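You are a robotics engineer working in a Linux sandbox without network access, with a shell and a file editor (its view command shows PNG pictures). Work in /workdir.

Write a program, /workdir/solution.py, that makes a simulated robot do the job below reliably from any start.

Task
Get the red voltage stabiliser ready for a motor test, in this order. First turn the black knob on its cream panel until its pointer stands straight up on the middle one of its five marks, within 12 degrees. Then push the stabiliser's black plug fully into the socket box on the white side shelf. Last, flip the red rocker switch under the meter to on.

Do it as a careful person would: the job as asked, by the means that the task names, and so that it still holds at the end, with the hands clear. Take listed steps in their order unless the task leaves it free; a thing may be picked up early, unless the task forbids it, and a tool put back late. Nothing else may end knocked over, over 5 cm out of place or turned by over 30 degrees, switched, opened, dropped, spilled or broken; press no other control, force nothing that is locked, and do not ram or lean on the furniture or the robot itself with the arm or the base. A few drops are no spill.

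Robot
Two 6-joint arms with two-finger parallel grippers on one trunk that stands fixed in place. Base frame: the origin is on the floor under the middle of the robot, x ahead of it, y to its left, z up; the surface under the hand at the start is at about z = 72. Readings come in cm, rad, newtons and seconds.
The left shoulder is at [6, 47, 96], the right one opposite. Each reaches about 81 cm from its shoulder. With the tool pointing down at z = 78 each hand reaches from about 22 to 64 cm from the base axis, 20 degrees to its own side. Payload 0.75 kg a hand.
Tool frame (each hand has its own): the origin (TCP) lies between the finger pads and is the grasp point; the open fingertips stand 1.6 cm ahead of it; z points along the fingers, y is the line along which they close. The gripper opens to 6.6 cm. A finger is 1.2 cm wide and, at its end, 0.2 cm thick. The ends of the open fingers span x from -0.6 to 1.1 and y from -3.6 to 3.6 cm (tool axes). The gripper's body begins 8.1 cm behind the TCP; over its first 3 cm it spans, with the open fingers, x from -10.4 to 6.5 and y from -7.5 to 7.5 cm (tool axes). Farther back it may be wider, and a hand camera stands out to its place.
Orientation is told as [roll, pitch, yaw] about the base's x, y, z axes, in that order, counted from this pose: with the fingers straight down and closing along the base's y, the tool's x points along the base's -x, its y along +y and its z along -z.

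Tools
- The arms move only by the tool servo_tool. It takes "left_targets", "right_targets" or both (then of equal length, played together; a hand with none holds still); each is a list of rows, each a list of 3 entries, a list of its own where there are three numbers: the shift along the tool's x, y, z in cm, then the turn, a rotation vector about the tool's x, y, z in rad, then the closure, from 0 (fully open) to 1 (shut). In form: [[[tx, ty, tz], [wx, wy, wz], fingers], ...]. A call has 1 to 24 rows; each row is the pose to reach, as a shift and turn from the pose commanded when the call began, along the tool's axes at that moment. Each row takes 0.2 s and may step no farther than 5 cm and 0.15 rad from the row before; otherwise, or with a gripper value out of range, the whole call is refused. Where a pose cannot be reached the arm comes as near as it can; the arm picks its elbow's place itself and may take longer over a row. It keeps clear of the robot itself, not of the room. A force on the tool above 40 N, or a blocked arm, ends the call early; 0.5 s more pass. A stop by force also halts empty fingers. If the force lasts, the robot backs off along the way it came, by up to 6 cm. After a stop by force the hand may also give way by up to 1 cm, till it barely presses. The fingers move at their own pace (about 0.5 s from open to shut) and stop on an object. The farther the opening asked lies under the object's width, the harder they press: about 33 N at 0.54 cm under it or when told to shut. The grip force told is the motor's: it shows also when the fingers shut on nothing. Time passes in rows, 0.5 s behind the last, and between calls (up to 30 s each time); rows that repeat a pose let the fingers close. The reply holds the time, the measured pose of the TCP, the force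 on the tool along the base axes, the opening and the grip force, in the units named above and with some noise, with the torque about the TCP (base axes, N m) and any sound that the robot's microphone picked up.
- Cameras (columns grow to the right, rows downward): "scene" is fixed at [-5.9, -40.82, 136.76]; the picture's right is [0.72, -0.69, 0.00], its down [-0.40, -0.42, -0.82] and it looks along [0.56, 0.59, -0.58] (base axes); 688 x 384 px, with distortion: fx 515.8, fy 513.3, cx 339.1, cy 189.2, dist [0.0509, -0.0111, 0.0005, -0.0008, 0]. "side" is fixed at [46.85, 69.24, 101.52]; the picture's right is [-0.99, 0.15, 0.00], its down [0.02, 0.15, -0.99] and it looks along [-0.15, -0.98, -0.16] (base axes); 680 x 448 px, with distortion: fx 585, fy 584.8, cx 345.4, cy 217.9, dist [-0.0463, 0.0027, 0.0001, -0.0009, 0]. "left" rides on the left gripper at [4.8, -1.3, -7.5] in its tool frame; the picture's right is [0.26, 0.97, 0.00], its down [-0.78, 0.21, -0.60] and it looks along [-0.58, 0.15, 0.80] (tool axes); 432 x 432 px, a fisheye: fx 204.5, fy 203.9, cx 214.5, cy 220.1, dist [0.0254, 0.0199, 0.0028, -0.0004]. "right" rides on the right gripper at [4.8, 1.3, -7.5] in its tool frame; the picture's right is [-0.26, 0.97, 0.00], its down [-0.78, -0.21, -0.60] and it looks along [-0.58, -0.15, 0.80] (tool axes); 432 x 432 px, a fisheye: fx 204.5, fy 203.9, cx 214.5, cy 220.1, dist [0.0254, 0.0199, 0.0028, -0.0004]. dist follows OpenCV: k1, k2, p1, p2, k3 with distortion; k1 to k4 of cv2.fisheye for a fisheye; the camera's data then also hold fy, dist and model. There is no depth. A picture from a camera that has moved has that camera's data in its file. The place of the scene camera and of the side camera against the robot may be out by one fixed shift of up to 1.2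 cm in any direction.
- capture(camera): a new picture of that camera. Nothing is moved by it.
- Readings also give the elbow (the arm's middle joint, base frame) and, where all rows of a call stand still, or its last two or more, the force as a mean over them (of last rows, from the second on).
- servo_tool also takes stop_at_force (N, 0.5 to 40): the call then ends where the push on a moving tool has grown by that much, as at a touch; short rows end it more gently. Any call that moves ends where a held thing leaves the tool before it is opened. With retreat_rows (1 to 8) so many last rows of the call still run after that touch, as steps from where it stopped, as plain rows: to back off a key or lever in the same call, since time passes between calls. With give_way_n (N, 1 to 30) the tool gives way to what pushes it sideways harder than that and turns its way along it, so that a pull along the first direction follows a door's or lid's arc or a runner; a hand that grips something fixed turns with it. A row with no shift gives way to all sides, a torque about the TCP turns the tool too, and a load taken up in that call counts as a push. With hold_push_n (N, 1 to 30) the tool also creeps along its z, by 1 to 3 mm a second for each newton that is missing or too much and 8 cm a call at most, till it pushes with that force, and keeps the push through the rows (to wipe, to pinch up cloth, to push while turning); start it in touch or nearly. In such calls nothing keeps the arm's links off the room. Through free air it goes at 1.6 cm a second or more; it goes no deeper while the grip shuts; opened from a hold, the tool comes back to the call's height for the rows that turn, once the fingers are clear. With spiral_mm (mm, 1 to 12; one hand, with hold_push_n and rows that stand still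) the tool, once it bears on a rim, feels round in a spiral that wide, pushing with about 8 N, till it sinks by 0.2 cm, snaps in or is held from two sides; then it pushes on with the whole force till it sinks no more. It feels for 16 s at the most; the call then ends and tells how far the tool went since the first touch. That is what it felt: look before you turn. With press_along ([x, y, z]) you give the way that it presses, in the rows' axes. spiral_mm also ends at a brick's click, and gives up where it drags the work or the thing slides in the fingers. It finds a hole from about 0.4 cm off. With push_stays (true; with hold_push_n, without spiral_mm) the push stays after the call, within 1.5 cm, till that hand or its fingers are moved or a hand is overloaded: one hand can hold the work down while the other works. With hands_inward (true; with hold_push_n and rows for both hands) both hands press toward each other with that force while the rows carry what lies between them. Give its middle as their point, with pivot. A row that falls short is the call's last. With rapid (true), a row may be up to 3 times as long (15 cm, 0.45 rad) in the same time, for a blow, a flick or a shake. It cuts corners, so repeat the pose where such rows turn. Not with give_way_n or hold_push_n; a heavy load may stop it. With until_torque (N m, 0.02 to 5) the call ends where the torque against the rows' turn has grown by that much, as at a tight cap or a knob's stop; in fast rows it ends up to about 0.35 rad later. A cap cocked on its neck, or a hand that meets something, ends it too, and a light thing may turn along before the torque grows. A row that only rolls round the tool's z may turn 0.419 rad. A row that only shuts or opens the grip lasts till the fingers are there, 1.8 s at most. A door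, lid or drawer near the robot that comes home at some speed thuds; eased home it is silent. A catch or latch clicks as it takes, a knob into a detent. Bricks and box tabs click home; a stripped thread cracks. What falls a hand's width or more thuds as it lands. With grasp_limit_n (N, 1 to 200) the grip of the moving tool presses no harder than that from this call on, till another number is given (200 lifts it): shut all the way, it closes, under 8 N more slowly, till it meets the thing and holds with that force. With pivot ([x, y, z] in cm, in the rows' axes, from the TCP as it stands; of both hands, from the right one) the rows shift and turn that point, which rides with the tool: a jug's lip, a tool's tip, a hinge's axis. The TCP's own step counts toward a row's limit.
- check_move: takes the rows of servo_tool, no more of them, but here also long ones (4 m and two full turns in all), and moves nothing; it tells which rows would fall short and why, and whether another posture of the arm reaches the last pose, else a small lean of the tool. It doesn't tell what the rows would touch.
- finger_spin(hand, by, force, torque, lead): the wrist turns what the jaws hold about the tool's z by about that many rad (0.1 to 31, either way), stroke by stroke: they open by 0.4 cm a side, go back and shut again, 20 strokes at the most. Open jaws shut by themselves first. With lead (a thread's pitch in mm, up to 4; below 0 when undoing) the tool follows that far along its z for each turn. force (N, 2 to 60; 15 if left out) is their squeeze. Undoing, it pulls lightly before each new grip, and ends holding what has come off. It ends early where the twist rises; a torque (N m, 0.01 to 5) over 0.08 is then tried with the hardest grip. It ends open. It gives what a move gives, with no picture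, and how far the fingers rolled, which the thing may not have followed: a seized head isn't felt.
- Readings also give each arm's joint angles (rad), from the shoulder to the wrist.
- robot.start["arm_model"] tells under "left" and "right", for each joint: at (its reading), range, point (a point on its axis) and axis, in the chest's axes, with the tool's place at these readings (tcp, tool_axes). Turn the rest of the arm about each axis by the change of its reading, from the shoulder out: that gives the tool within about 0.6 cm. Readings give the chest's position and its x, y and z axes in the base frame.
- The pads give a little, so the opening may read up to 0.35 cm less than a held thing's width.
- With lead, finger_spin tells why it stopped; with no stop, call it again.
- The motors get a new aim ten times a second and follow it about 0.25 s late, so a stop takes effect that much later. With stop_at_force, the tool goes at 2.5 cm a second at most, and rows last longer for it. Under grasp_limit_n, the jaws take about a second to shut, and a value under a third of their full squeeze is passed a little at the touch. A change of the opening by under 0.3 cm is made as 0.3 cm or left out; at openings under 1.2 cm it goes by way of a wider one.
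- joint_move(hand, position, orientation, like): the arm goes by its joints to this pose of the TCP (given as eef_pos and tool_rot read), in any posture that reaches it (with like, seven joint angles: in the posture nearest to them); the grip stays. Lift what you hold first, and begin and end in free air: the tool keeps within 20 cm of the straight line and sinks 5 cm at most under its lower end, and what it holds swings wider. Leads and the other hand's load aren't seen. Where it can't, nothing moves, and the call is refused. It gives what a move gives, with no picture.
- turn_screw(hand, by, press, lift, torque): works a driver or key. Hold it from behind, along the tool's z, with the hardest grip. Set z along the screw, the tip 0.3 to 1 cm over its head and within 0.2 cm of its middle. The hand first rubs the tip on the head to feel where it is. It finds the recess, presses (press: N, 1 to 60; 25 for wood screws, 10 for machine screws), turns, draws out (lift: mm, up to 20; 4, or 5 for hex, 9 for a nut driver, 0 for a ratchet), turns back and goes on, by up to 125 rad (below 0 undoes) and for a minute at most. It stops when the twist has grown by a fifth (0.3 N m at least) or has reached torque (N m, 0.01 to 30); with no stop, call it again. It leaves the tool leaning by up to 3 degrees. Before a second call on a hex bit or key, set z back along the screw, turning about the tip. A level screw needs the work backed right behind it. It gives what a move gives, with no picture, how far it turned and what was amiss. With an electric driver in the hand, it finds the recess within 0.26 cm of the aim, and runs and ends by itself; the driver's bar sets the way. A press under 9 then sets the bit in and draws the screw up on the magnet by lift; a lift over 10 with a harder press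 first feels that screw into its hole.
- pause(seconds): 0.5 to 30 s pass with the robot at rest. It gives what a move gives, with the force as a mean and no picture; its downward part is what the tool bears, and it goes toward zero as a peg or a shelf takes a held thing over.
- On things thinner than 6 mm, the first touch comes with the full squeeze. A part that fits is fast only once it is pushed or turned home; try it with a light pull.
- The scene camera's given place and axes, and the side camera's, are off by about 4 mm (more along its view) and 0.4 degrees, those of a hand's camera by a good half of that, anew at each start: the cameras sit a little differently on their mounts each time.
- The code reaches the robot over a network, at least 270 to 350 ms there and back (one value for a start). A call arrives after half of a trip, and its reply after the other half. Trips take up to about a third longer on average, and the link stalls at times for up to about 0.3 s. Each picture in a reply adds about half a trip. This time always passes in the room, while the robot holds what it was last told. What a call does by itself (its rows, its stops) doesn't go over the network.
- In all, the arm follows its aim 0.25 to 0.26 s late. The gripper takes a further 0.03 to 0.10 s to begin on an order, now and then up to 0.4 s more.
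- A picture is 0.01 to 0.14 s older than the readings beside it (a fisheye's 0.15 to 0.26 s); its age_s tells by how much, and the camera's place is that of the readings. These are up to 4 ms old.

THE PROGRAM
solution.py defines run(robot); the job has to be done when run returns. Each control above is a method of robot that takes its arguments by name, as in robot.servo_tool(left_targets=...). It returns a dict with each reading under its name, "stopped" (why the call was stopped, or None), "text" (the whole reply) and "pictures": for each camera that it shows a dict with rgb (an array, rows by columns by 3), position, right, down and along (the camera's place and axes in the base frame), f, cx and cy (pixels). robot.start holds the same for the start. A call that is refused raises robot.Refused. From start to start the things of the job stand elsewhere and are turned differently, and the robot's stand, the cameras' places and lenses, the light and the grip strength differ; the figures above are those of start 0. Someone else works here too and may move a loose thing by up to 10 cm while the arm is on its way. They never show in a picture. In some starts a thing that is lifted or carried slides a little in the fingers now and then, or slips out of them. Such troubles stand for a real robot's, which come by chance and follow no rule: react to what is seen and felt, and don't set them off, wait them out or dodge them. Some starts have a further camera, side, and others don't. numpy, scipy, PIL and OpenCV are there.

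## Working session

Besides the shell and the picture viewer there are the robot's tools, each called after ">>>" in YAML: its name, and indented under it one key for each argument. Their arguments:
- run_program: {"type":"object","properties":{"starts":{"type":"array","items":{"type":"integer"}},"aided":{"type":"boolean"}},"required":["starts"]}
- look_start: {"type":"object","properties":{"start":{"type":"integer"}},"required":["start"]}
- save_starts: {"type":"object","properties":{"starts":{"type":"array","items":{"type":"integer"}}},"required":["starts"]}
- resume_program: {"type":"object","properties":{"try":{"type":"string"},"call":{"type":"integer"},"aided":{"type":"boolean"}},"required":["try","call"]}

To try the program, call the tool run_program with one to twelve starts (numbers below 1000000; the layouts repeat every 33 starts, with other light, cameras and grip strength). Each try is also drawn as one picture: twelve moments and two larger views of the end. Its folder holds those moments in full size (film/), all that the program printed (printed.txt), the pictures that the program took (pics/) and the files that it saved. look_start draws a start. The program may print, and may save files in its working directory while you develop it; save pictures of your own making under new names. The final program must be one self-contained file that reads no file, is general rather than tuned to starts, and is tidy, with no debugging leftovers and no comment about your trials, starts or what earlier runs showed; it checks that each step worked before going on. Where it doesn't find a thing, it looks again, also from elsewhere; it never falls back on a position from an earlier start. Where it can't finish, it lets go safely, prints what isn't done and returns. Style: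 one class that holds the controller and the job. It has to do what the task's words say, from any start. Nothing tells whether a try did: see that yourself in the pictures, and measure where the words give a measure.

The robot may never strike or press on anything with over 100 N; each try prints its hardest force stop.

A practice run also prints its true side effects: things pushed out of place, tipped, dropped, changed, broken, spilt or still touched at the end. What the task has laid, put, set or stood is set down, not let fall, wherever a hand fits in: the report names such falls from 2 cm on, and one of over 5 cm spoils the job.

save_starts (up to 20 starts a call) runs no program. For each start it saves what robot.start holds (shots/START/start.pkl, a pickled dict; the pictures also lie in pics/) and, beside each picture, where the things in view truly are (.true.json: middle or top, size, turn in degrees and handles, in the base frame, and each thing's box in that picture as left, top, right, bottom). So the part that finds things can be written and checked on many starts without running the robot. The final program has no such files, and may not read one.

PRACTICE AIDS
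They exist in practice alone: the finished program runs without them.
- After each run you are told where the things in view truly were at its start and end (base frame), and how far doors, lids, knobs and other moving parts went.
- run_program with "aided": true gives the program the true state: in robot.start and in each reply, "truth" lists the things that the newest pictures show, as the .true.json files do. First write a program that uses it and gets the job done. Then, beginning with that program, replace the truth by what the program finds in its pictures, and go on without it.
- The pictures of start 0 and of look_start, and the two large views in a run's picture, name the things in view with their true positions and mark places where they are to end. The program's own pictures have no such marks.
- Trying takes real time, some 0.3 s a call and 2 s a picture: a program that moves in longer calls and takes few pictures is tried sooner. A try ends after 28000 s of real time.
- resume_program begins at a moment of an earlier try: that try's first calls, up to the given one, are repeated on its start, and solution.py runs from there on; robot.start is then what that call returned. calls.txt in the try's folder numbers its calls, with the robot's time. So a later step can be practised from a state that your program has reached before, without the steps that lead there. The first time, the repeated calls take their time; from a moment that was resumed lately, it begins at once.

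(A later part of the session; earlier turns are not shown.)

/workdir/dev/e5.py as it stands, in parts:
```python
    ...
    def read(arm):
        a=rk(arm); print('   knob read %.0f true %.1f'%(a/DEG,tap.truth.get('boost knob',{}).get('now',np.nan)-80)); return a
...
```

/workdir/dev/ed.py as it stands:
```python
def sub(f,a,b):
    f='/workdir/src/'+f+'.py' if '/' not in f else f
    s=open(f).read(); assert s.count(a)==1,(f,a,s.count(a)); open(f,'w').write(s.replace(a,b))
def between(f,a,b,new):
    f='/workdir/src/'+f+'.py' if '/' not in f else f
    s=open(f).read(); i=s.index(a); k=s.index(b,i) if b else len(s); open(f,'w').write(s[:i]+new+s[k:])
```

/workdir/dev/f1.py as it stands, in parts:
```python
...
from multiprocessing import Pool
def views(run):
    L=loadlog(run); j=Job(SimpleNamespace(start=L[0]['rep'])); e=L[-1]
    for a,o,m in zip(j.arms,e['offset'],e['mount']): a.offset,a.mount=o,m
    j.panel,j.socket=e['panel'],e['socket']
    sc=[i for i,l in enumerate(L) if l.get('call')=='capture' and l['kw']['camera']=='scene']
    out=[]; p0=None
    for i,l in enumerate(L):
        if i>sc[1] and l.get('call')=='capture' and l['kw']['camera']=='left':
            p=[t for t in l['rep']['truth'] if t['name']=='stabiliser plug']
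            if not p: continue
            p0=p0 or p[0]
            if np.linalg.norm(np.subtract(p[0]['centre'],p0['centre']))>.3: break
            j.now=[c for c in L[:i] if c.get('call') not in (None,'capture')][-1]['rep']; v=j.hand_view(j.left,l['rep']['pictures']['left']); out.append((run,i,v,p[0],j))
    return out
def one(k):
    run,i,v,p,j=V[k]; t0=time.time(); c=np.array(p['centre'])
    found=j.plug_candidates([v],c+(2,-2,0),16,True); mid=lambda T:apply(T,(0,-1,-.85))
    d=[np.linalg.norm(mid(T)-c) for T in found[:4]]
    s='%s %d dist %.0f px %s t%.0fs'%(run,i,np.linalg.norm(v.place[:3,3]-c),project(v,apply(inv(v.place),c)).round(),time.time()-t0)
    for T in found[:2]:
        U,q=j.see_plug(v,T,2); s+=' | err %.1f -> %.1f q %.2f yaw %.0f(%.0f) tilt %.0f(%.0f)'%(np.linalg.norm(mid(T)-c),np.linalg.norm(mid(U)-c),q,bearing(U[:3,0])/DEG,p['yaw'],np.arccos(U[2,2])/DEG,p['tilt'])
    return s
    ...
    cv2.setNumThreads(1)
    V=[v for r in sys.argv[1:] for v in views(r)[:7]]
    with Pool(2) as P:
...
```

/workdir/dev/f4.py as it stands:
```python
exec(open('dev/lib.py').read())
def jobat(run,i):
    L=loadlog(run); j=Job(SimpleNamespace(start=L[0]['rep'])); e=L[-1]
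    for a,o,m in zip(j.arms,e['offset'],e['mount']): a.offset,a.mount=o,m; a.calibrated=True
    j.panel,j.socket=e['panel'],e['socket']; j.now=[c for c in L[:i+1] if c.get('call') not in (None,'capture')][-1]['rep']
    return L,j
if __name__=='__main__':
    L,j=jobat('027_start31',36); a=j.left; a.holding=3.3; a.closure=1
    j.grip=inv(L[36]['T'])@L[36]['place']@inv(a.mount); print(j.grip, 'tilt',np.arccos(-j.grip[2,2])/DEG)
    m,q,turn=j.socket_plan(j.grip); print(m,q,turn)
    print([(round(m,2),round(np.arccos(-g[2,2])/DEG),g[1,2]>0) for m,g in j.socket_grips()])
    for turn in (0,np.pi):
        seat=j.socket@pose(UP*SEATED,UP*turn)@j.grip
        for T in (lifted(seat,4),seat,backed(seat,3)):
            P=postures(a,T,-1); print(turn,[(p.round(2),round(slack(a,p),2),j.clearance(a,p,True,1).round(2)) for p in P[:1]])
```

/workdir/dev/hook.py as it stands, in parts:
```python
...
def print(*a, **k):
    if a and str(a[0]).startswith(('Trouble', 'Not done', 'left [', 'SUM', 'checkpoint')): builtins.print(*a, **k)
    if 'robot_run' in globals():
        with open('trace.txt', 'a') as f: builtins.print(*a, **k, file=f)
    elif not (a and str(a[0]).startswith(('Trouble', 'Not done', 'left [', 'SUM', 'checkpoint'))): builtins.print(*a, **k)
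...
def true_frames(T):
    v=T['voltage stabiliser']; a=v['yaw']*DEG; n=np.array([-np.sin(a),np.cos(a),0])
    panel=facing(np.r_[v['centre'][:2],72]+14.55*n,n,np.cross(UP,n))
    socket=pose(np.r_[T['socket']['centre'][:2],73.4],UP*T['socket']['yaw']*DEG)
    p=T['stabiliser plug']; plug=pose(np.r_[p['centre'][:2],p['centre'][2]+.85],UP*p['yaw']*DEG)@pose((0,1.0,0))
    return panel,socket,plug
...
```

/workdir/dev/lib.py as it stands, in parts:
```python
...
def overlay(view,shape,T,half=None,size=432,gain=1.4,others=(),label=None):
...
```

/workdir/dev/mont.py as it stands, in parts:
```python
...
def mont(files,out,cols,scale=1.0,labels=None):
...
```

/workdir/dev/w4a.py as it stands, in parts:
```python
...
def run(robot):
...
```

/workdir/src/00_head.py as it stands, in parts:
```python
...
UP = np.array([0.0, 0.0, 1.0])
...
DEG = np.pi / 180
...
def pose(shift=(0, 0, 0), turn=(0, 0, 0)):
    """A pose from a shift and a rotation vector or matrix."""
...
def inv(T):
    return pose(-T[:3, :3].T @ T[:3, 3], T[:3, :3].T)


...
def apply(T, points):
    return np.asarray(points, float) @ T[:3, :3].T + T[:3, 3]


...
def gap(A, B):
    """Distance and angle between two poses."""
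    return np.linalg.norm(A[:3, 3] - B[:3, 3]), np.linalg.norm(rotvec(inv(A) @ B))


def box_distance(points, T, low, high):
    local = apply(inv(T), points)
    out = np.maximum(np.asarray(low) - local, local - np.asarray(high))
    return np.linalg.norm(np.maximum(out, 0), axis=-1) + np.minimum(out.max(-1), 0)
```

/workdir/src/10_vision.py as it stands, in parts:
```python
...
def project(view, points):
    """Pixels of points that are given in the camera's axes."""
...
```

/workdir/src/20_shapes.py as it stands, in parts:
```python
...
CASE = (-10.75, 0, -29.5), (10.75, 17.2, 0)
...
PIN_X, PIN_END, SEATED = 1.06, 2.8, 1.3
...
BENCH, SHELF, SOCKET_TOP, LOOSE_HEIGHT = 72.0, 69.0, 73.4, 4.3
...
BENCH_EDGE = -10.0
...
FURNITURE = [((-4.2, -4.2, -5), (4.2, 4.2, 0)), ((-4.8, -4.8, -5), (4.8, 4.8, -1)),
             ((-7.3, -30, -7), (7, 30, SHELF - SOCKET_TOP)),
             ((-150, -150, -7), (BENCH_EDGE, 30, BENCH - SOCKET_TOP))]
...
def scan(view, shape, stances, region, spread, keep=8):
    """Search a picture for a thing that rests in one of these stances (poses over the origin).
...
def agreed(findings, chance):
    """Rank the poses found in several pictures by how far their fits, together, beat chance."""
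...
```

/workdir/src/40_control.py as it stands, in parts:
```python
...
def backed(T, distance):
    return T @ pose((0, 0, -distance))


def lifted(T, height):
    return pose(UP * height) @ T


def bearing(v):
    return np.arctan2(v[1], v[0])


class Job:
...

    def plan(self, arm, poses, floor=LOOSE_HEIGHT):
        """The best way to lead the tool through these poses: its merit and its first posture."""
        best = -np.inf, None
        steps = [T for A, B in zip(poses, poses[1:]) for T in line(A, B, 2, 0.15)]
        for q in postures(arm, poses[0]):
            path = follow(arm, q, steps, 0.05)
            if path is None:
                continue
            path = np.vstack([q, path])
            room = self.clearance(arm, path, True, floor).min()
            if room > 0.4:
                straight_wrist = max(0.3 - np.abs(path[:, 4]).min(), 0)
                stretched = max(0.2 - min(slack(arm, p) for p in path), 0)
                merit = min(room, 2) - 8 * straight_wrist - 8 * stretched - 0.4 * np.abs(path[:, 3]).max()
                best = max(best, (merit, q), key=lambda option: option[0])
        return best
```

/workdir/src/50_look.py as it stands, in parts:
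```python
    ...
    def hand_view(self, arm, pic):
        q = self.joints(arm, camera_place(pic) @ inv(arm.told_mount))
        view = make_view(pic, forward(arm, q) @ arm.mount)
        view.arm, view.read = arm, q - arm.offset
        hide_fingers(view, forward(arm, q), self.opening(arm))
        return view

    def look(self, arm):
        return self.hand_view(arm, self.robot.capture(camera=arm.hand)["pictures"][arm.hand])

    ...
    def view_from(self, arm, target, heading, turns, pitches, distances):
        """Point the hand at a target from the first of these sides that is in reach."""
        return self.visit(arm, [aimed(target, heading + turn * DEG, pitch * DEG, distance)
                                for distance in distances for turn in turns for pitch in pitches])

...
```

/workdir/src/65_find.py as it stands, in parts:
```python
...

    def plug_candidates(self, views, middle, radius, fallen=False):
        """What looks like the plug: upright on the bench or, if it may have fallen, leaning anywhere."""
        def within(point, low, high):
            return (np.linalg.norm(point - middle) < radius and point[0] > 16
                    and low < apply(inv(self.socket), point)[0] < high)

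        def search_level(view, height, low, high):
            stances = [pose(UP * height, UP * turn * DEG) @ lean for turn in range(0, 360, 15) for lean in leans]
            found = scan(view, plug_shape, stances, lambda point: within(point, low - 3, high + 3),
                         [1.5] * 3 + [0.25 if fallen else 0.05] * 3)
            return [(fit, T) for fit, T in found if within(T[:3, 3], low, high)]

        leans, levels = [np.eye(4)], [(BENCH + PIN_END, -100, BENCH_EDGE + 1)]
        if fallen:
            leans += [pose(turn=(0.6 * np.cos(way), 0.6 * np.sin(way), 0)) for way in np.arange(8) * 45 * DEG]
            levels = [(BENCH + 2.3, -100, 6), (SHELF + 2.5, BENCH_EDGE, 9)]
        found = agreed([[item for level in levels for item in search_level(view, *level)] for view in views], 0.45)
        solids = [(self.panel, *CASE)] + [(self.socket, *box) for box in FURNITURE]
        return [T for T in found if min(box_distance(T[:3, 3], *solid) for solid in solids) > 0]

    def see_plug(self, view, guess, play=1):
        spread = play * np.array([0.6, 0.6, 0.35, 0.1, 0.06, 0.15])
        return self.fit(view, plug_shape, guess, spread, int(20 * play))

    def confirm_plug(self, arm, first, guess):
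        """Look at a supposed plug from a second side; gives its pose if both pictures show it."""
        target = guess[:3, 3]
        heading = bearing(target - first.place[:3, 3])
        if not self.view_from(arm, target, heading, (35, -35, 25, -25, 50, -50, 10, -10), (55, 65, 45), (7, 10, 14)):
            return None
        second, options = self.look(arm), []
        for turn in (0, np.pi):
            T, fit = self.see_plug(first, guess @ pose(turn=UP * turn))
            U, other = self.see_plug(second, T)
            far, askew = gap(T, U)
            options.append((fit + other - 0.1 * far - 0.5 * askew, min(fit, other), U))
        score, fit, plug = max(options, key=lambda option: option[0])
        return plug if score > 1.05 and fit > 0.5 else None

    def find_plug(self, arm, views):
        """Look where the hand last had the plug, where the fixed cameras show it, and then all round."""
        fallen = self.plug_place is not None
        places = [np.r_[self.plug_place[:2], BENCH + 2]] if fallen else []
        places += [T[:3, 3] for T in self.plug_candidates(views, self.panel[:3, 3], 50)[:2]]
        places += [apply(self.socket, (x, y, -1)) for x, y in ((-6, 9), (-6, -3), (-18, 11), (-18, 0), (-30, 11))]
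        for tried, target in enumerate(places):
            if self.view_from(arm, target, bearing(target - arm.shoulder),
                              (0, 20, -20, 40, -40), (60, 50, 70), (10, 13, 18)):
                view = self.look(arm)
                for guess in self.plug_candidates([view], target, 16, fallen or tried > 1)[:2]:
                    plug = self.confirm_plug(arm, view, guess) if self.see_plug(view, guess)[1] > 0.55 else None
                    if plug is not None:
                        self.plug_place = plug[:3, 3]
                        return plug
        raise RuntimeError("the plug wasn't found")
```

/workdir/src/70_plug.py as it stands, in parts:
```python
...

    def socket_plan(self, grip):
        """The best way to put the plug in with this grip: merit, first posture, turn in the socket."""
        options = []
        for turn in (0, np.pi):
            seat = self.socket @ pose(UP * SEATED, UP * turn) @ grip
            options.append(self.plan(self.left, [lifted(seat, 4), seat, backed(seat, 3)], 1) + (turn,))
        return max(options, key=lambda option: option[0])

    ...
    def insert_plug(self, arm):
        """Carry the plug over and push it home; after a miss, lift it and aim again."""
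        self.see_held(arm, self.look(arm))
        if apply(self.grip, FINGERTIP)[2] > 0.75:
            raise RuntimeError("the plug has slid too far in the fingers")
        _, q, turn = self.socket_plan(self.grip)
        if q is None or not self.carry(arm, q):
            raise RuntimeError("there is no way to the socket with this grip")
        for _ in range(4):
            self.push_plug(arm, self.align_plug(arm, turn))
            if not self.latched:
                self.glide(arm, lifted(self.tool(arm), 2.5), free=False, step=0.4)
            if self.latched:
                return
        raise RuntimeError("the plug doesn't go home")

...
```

View /workdir/dev/m.png

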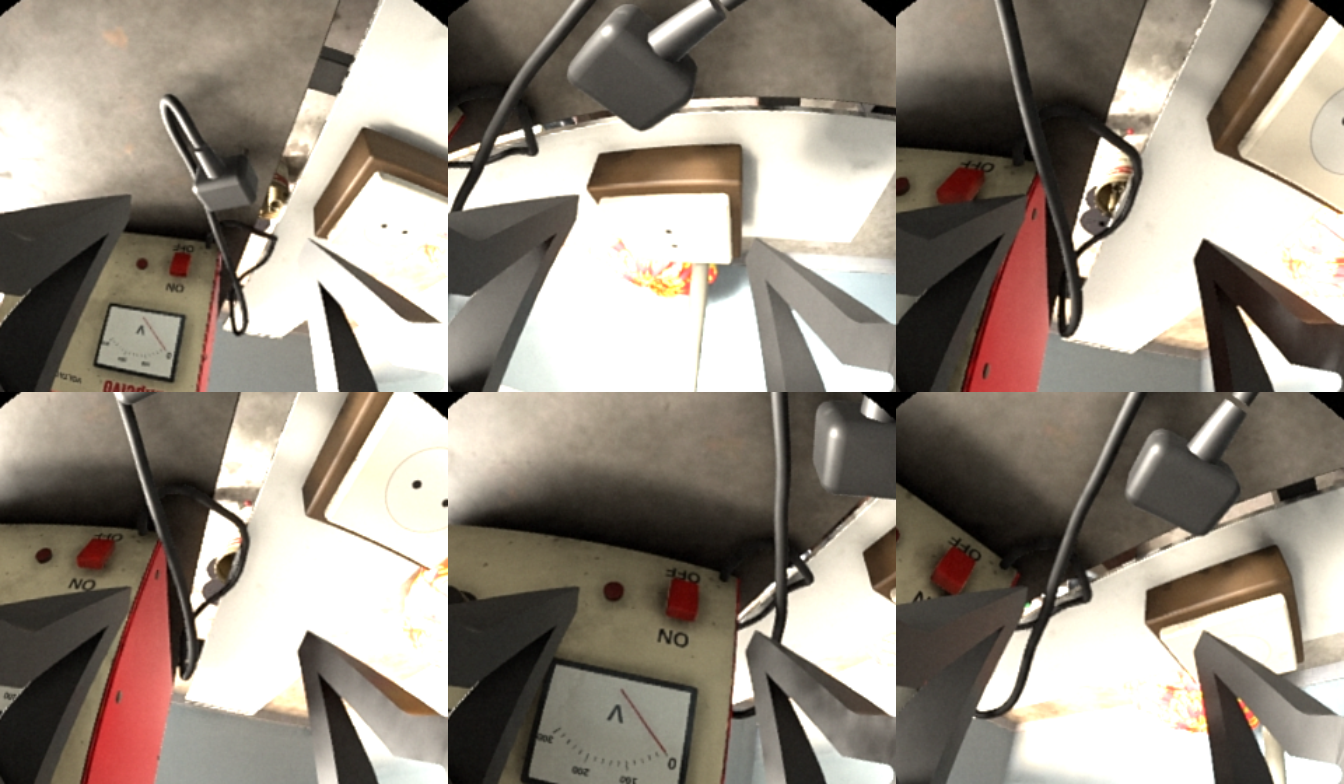

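```bash
cd /workdir && cat > /tmp/e.py <<'EOF'
exec(open('dev/ed.py').read())
sub('40_control','''    def plan(self, arm, poses, floor=LOOSE_HEIGHT):
        """The best way to lead the tool through these poses: its merit and its first posture."""''','''    def plan(self, arm, poses, floor=LOOSE_HEIGHT, least=0.4):
        """The best way to lead the tool through these poses with `least` room: merit and first posture."""''')
sub('40_control','if room > 0.4:','if room > least:')
sub('70_plug','[lifted(seat, 4), seat, backed(seat, 3)], 1) + (turn,))','[lifted(seat, 4), seat, backed(seat, 3)], 1, least) + (turn,))')
sub('70_plug','def socket_plan(self, grip):','def socket_plan(self, grip, least=0.4):')
sub('70_plug','_, q, turn = self.socket_plan(self.grip)','_, q, turn = self.socket_plan(self.grip, 0)')
EOF
python /tmp/e.py; cat > dev/f5.py <<'EOF'
exec(open('dev/f4.py').read().split("if __name__")[0])
L,j=jobat('027_start23',125); v=j.hand_view(j.left,L[125]['rep']['pictures']['left'])
T0={t['name']:t for t in L[0]['rep']['truth']}; T0.update({t['name']:t for t in L[125]['rep']['truth']}); P,S,G=true_frames(T0)
U,q=j.see_plug(v,G); print('true fit',q,apply(inv(j.socket),U[:3,3]),apply(inv(j.socket),G[:3,3]))
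reg=lambda p:np.linalg.norm(p-G[:3,3])<16
lean=[pose(turn=(0.6*np.cos(w),0.6*np.sin(w),0)) for w in np.arange(8)*45*DEG]
for name,h,leans,play in (('up',74.8,[np.eye(4)],.05),('up2',74.3,[np.eye(4)],.25),('lean',74.3,lean,.25),('shelf',71.5,lean+[np.eye(4)],.25)):
    st=[pose(UP*h,UP*t*DEG)@l for t in range(0,360,15) for l in leans]
    f=scan(v,plug_shape,st,reg,[1.5]*3+[play]*3)
    print(name,['%.2f %s y%d t%d'%(q,apply(inv(j.socket),T[:3,3]).round(1),bearing(T[:3,0])/DEG,np.arccos(T[2,2])/DEG) for q,T in f[:4]])
mont([overlay(v,plug_shape,U,size=400,gain=1.8,half=45)],'dev/m.png',1)
EOF
python dev/f5.py
```

```text
true fit 0.7120969992900376 [-13.55   1.57   1.26] [-11.79   1.4    1.5 ]
up ['0.65 [-13.5   1.5   1.1] y-105 t1', '0.60 [-10.4 -20.1   0.6] y60 t0', '0.52 [-14.2  -8.2   1.7] y-47 t1', '0.52 [-8.5 -0.5  1.9] y-29 t3']
up2 ['0.61 [-10.3 -20.4   0.7] y59 t13', '0.54 [-8.2 -1.5  1.1] y-32 t7', '0.53 [-13.1  -0.8   0.6] y75 t5', '0.52 [-14.2  -8.5   1.6] y-51 t6']
lean ['0.66 [-10.4 -19.7   1. ] y-124 t33', '0.62 [-12.1  -2.3   1.7] y41 t33', '0.62 [-10.2 -21.2   1.2] y34 t29', '0.57 [2.4 3.3 1.4] y70 t37']
shelf ['0.68 [10.2 -2.2 -2.8] y8 t37', '0.56 [-8.6 -9.8 -2.9] y-40 t32', '0.56 [-13.7  -2.8  -1.7] y-108 t34', '0.53 [-9.8 -5.2 -1.9] y-44 t37']
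```

View /workdir/dev/m.png

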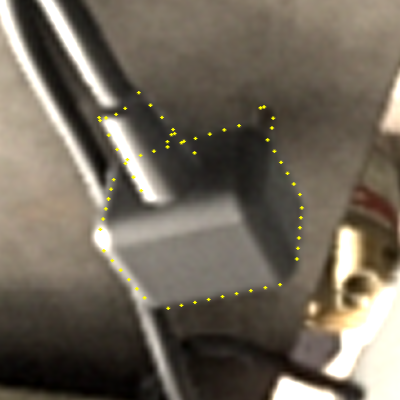

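```bash
cd /workdir && cat > /tmp/e.py <<'EOF'
exec(open('dev/ed.py').read())
between('65_find','    def plug_candidates','    def see_plug','''    def plug_candidates(self, views, middle, radius, level=BENCH, leaning=False):
        """What looks like the plug round `middle`, upright or leaning, on the bench or on the shelf."""
        def within(point, more=0):
            aside = apply(inv(self.socket), point)[0]
            low, high = (-100, 6 if leaning else BENCH_EDGE + 1) if level == BENCH else (BENCH_EDGE, 9)
            return np.linalg.norm(point - middle) < radius and point[0] > 16 and low - more < aside < high + more

        leans = [(0.6 * np.cos(way), 0.6 * np.sin(way), 0) for way in np.arange(8) * 45 * DEG if leaning]
        stances = [pose(UP * (level + PIN_END - 0.4 * leaning), UP * turn * DEG) @ pose(turn=lean)
                   for turn in range(0, 360, 15) for lean in leans + [(0, 0, 0)]]
        spread = [1.5] * 3 + [0.15 if leaning else 0.05] * 3
        found = agreed([[(fit, T) for fit, T in scan(view, plug_shape, stances, lambda p: within(p, 3), spread)
                         if within(T[:3, 3])] for view in views], 0.45)
        solids = [(self.panel, *CASE)] + [(self.socket, *box) for box in FURNITURE]
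        return [T for T in found if min(box_distance(T[:3, 3], *solid) for solid in solids) > 0]

''')
between('65_find','    def confirm_plug',None,'''    def confirm_plug(self, arm, first, guess):
        """Look at a supposed plug from a second side: gives how well both pictures agree on it, and its pose."""
        target = guess[:3, 3]
        heading = bearing(target - first.place[:3, 3])
        if not self.view_from(arm, target, heading, (35, -35, 25, -25, 50, -50, 10, -10), (55, 65, 45), (7, 10, 14)):
            return 0, guess
        second, options = self.look(arm), []
        for turn in (0, np.pi):
            T, fit = self.see_plug(first, guess @ pose(turn=UP * turn))
            U, other = self.see_plug(second, T)
            far, askew = gap(T, U)
            options.append((fit + other - abs(fit - other) / 3 - 0.1 * far - 0.5 * askew, U))
        return max(options, key=lambda option: option[0])

    def plug_sightings(self, arm, views):
        """Look where the hand last had the plug, where the fixed cameras show it, and then all round."""
        fallen = self.plug_place is not None
        places = [np.r_[self.plug_place[:2], BENCH + 2]] if fallen else []
        places += [T[:3, 3] for T in self.plug_candidates(views, self.panel[:3, 3], 50)[:2]]
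        places += [apply(self.socket, (x, y, -1)) for x, y in ((-6, 9), (-6, -3), (-18, 11), (-18, 0), (-30, 11))]
        for tried, target in enumerate(places):
            if not self.view_from(arm, target, bearing(target - arm.shoulder),
                                  (0, 20, -20, 40, -40), (60, 50, 70), (10, 13, 18)):
                continue
            view = self.look(arm)
            rests = [(BENCH, False), (BENCH, True), (SHELF, True)][:3 if fallen or tried > 1 else 1]
            fits = [self.see_plug(view, T)
                    for rest in rests for T in self.plug_candidates([view], target, 16, *rest)[:3]]
            for guess, fit in sorted(fits, key=lambda found: -found[1])[:2]:
                if fit > 0.55:
                    yield self.confirm_plug(arm, view, guess)

    def find_plug(self, arm, views):
        """The plug's pose: from the first sure sighting, or else from the best one."""
        best, plug = 1.0, None
        for score, T in self.plug_sightings(arm, views):
            if score > best:
                best, plug = score, T
            if best > 1.2:
                break
        if plug is None:
            raise RuntimeError("the plug wasn't found")
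        self.plug_place = plug[:3, 3]
        return plug
''')
sub('65_find','            rests = [(BENCH','            ways = [(BENCH')
sub('65_find','for rest in rests for T in self.plug_candidates([view], target, 16, *rest)','for way in ways for T in self.plug_candidates([view], target, 16, *way)')
EOF
python /tmp/e.py
python - <<'EOF'
s=open('/workdir/dev/f1.py').read()
a=s.index("    found=j.plug_candidates"); b=s.index("if __name__")
s=s[:a]+'''    fits=sorted([j.see_plug(v,T) for way in [(BENCH,False),(BENCH,True),(SHELF,True)] for T in j.plug_candidates([v],c+(2,-2,0),16,*way)[:3]],key=lambda f:-f[1]); mid=lambda T:apply(T,(0,-1,-.85))
    s='%s %d d%.0f px %s t%.0fs'%(run[4:],i,np.linalg.norm(v.place[:3,3]-c),project(v,apply(inv(v.place),c)).round(),time.time()-t0)
    for U,q in fits[:3]: s+=' | e%.1f q%.2f y%.0f t%.0f'%(np.linalg.norm(mid(U)-c),q,(bearing(U[:3,0])/DEG-p['yaw']+180)%360-180,np.arccos(U[2,2])/DEG-p['tilt'])
    v.maps=None
    return s
'''+s[b:]
s=s.replace("def views(run):","def views(run):\n    run,n=(run+':1').split(':')[:2]").replace("i>sc[1]","i>sc[int(n)]").replace("views(r)[:7]","[x for x in views(r) if 30<project(x[2],apply(inv(x[2].place),x[3]['centre']))[1]<150][:4]")
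open('/workdir/dev/f1.py','w').write(s)
EOF
OMP_NUM_THREADS=1 OPENBLAS_NUM_THREADS=1 timeout 570 python dev/f1.py 026_start63 026_start60 026_start60:2 026_start61 027_start23 027_start23:3 027_start2
```

```text
start63 47 d19 px [245. 119.] t21s | e0.6 q0.77 y-4 t2 | e19.7 q0.65 y-137 t-41 | e13.6 q0.57 y-49 t-5
start63 50 d11 px [256.  67.] t26s | e7.0 q0.64 y-133 t-2 | e5.0 q0.60 y-43 t-3 | e0.4 q0.58 y178 t0
start63 63 d15 px [165.  91.] t25s | e0.9 q0.71 y11 t-14 | e6.8 q0.64 y-127 t-35 | e2.1 q0.59 y5 t-40
start63 66 d16 px [174. 143.] t23s | e7.8 q0.62 y-78 t-9 | e3.1 q0.59 y-92 t-8 | e7.6 q0.57 y-176 t-4
start60 48 d17 px [224. 121.] t25s | e1.1 q0.68 y-8 t-4 | e3.6 q0.62 y48 t-30 | e8.4 q0.56 y-130 t-24
start60 51 d18 px [212. 139.] t24s | e1.2 q0.72 y-7 t-0 | e3.4 q0.59 y45 t-23 | e10.5 q0.57 y167 t7
start60 58 d13 px [228. 114.] t26s | e2.0 q0.76 y-12 t8 | e2.9 q0.58 y4 t-2 | e4.2 q0.56 y94 t-3
start60 61 d11 px [230. 119.] t29s | e1.8 q0.71 y-4 t-20 | e3.7 q0.60 y105 t2 | e3.3 q0.60 y44 t-28
start60 76 d19 px [228. 146.] t20s | e1.3 q0.73 y-4 t-0 | e1.6 q0.69 y-4 t17 | e11.1 q0.59 y124 t-11
start60 90 d18 px [ 89. 122.] t20s | e1.2 q0.69 y-8 t-2 | e16.4 q0.63 y33 t-3 | e1.1 q0.59 y-14 t24
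start60 130 d12 px [143.  44.] t19s | e1.1 q0.65 y-12 t27 | e15.9 q0.61 y-58 t-10 | e11.9 q0.58 y-142 t19
start60 136 d19 px [379. 144.] t14s | e1.3 q0.76 y-0 t-5 | e1.3 q0.72 y-0 t-7 | e11.9 q0.71 y124 t-6
start61 48 d18 px [206. 122.] t25s | e0.4 q0.77 y-2 t2 | e4.2 q0.71 y85 t-34 | e7.6 q0.65 y-1 t0
start61 51 d19 px [243. 132.] t23s | e12.0 q0.65 y-107 t1 | e15.5 q0.63 y168 t-9 | e4.4 q0.60 y88 t-3
start61 78 d18 px [198. 141.] t25s | e0.7 q0.72 y-3 t-1 | e4.4 q0.63 y-11 t7 | e12.5 q0.56 y66 t-4
start61 84 d14 px [208. 137.] t31s | e0.5 q0.72 y-2 t-2 | e15.6 q0.68 y161 t-4 | e3.7 q0.62 y7 t1
start23 48 d19 px [217.  94.] t22s | e1.6 q0.74 y0 t5 | e7.0 q0.69 y80 t-10 | e7.0 q0.68 y80 t-11
start23 51 d18 px [288. 114.] t24s | e2.0 q0.66 y-1 t12 | e4.0 q0.65 y-4 t14 | e3.7 q0.62 y-103 t-8
start23 58 d20 px [222. 140.] t21s | e2.3 q0.71 y7 t26 | e12.3 q0.63 y-113 t18 | e15.5 q0.60 y-119 t23
start23 67 d17 px [256. 121.] t22s | e2.5 q0.68 y-97 t22 | e4.7 q0.64 y74 t24 | e20.7 q0.64 y178 t22
start23 125 d18 px [237. 143.] t21s | e1.8 q0.71 y2 t1 | e8.1 q0.61 y69 t36 | e10.9 q0.59 y67 t-0
start23 128 d11 px [214.  81.] t24s | e1.8 q0.73 y-2 t1 | e1.8 q0.73 y-2 t1 | e9.5 q0.67 y-126 t27
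start23 147 d12 px [380.  61.] t15s | e1.6 q0.73 y179 t5 | e12.3 q0.68 y152 t3 | e11.3 q0.59 y-161 t44
start23 154 d12 px [281.  93.] t20s | e1.5 q0.69 y179 t0 | e1.8 q0.69 y-2 t1 | e17.2 q0.66 y-84 t40
start2 51 d20 px [215. 105.] t20s | e0.7 q0.85 y-0 t3 | e12.1 q0.69 y-34 t3 | e14.0 q0.64 y-42 t6
start2 62 d15 px [205. 138.] t27s | e1.3 q0.71 y-4 t-20 | e8.9 q0.62 y150 t3 | e7.9 q0.60 y-20 t7
```

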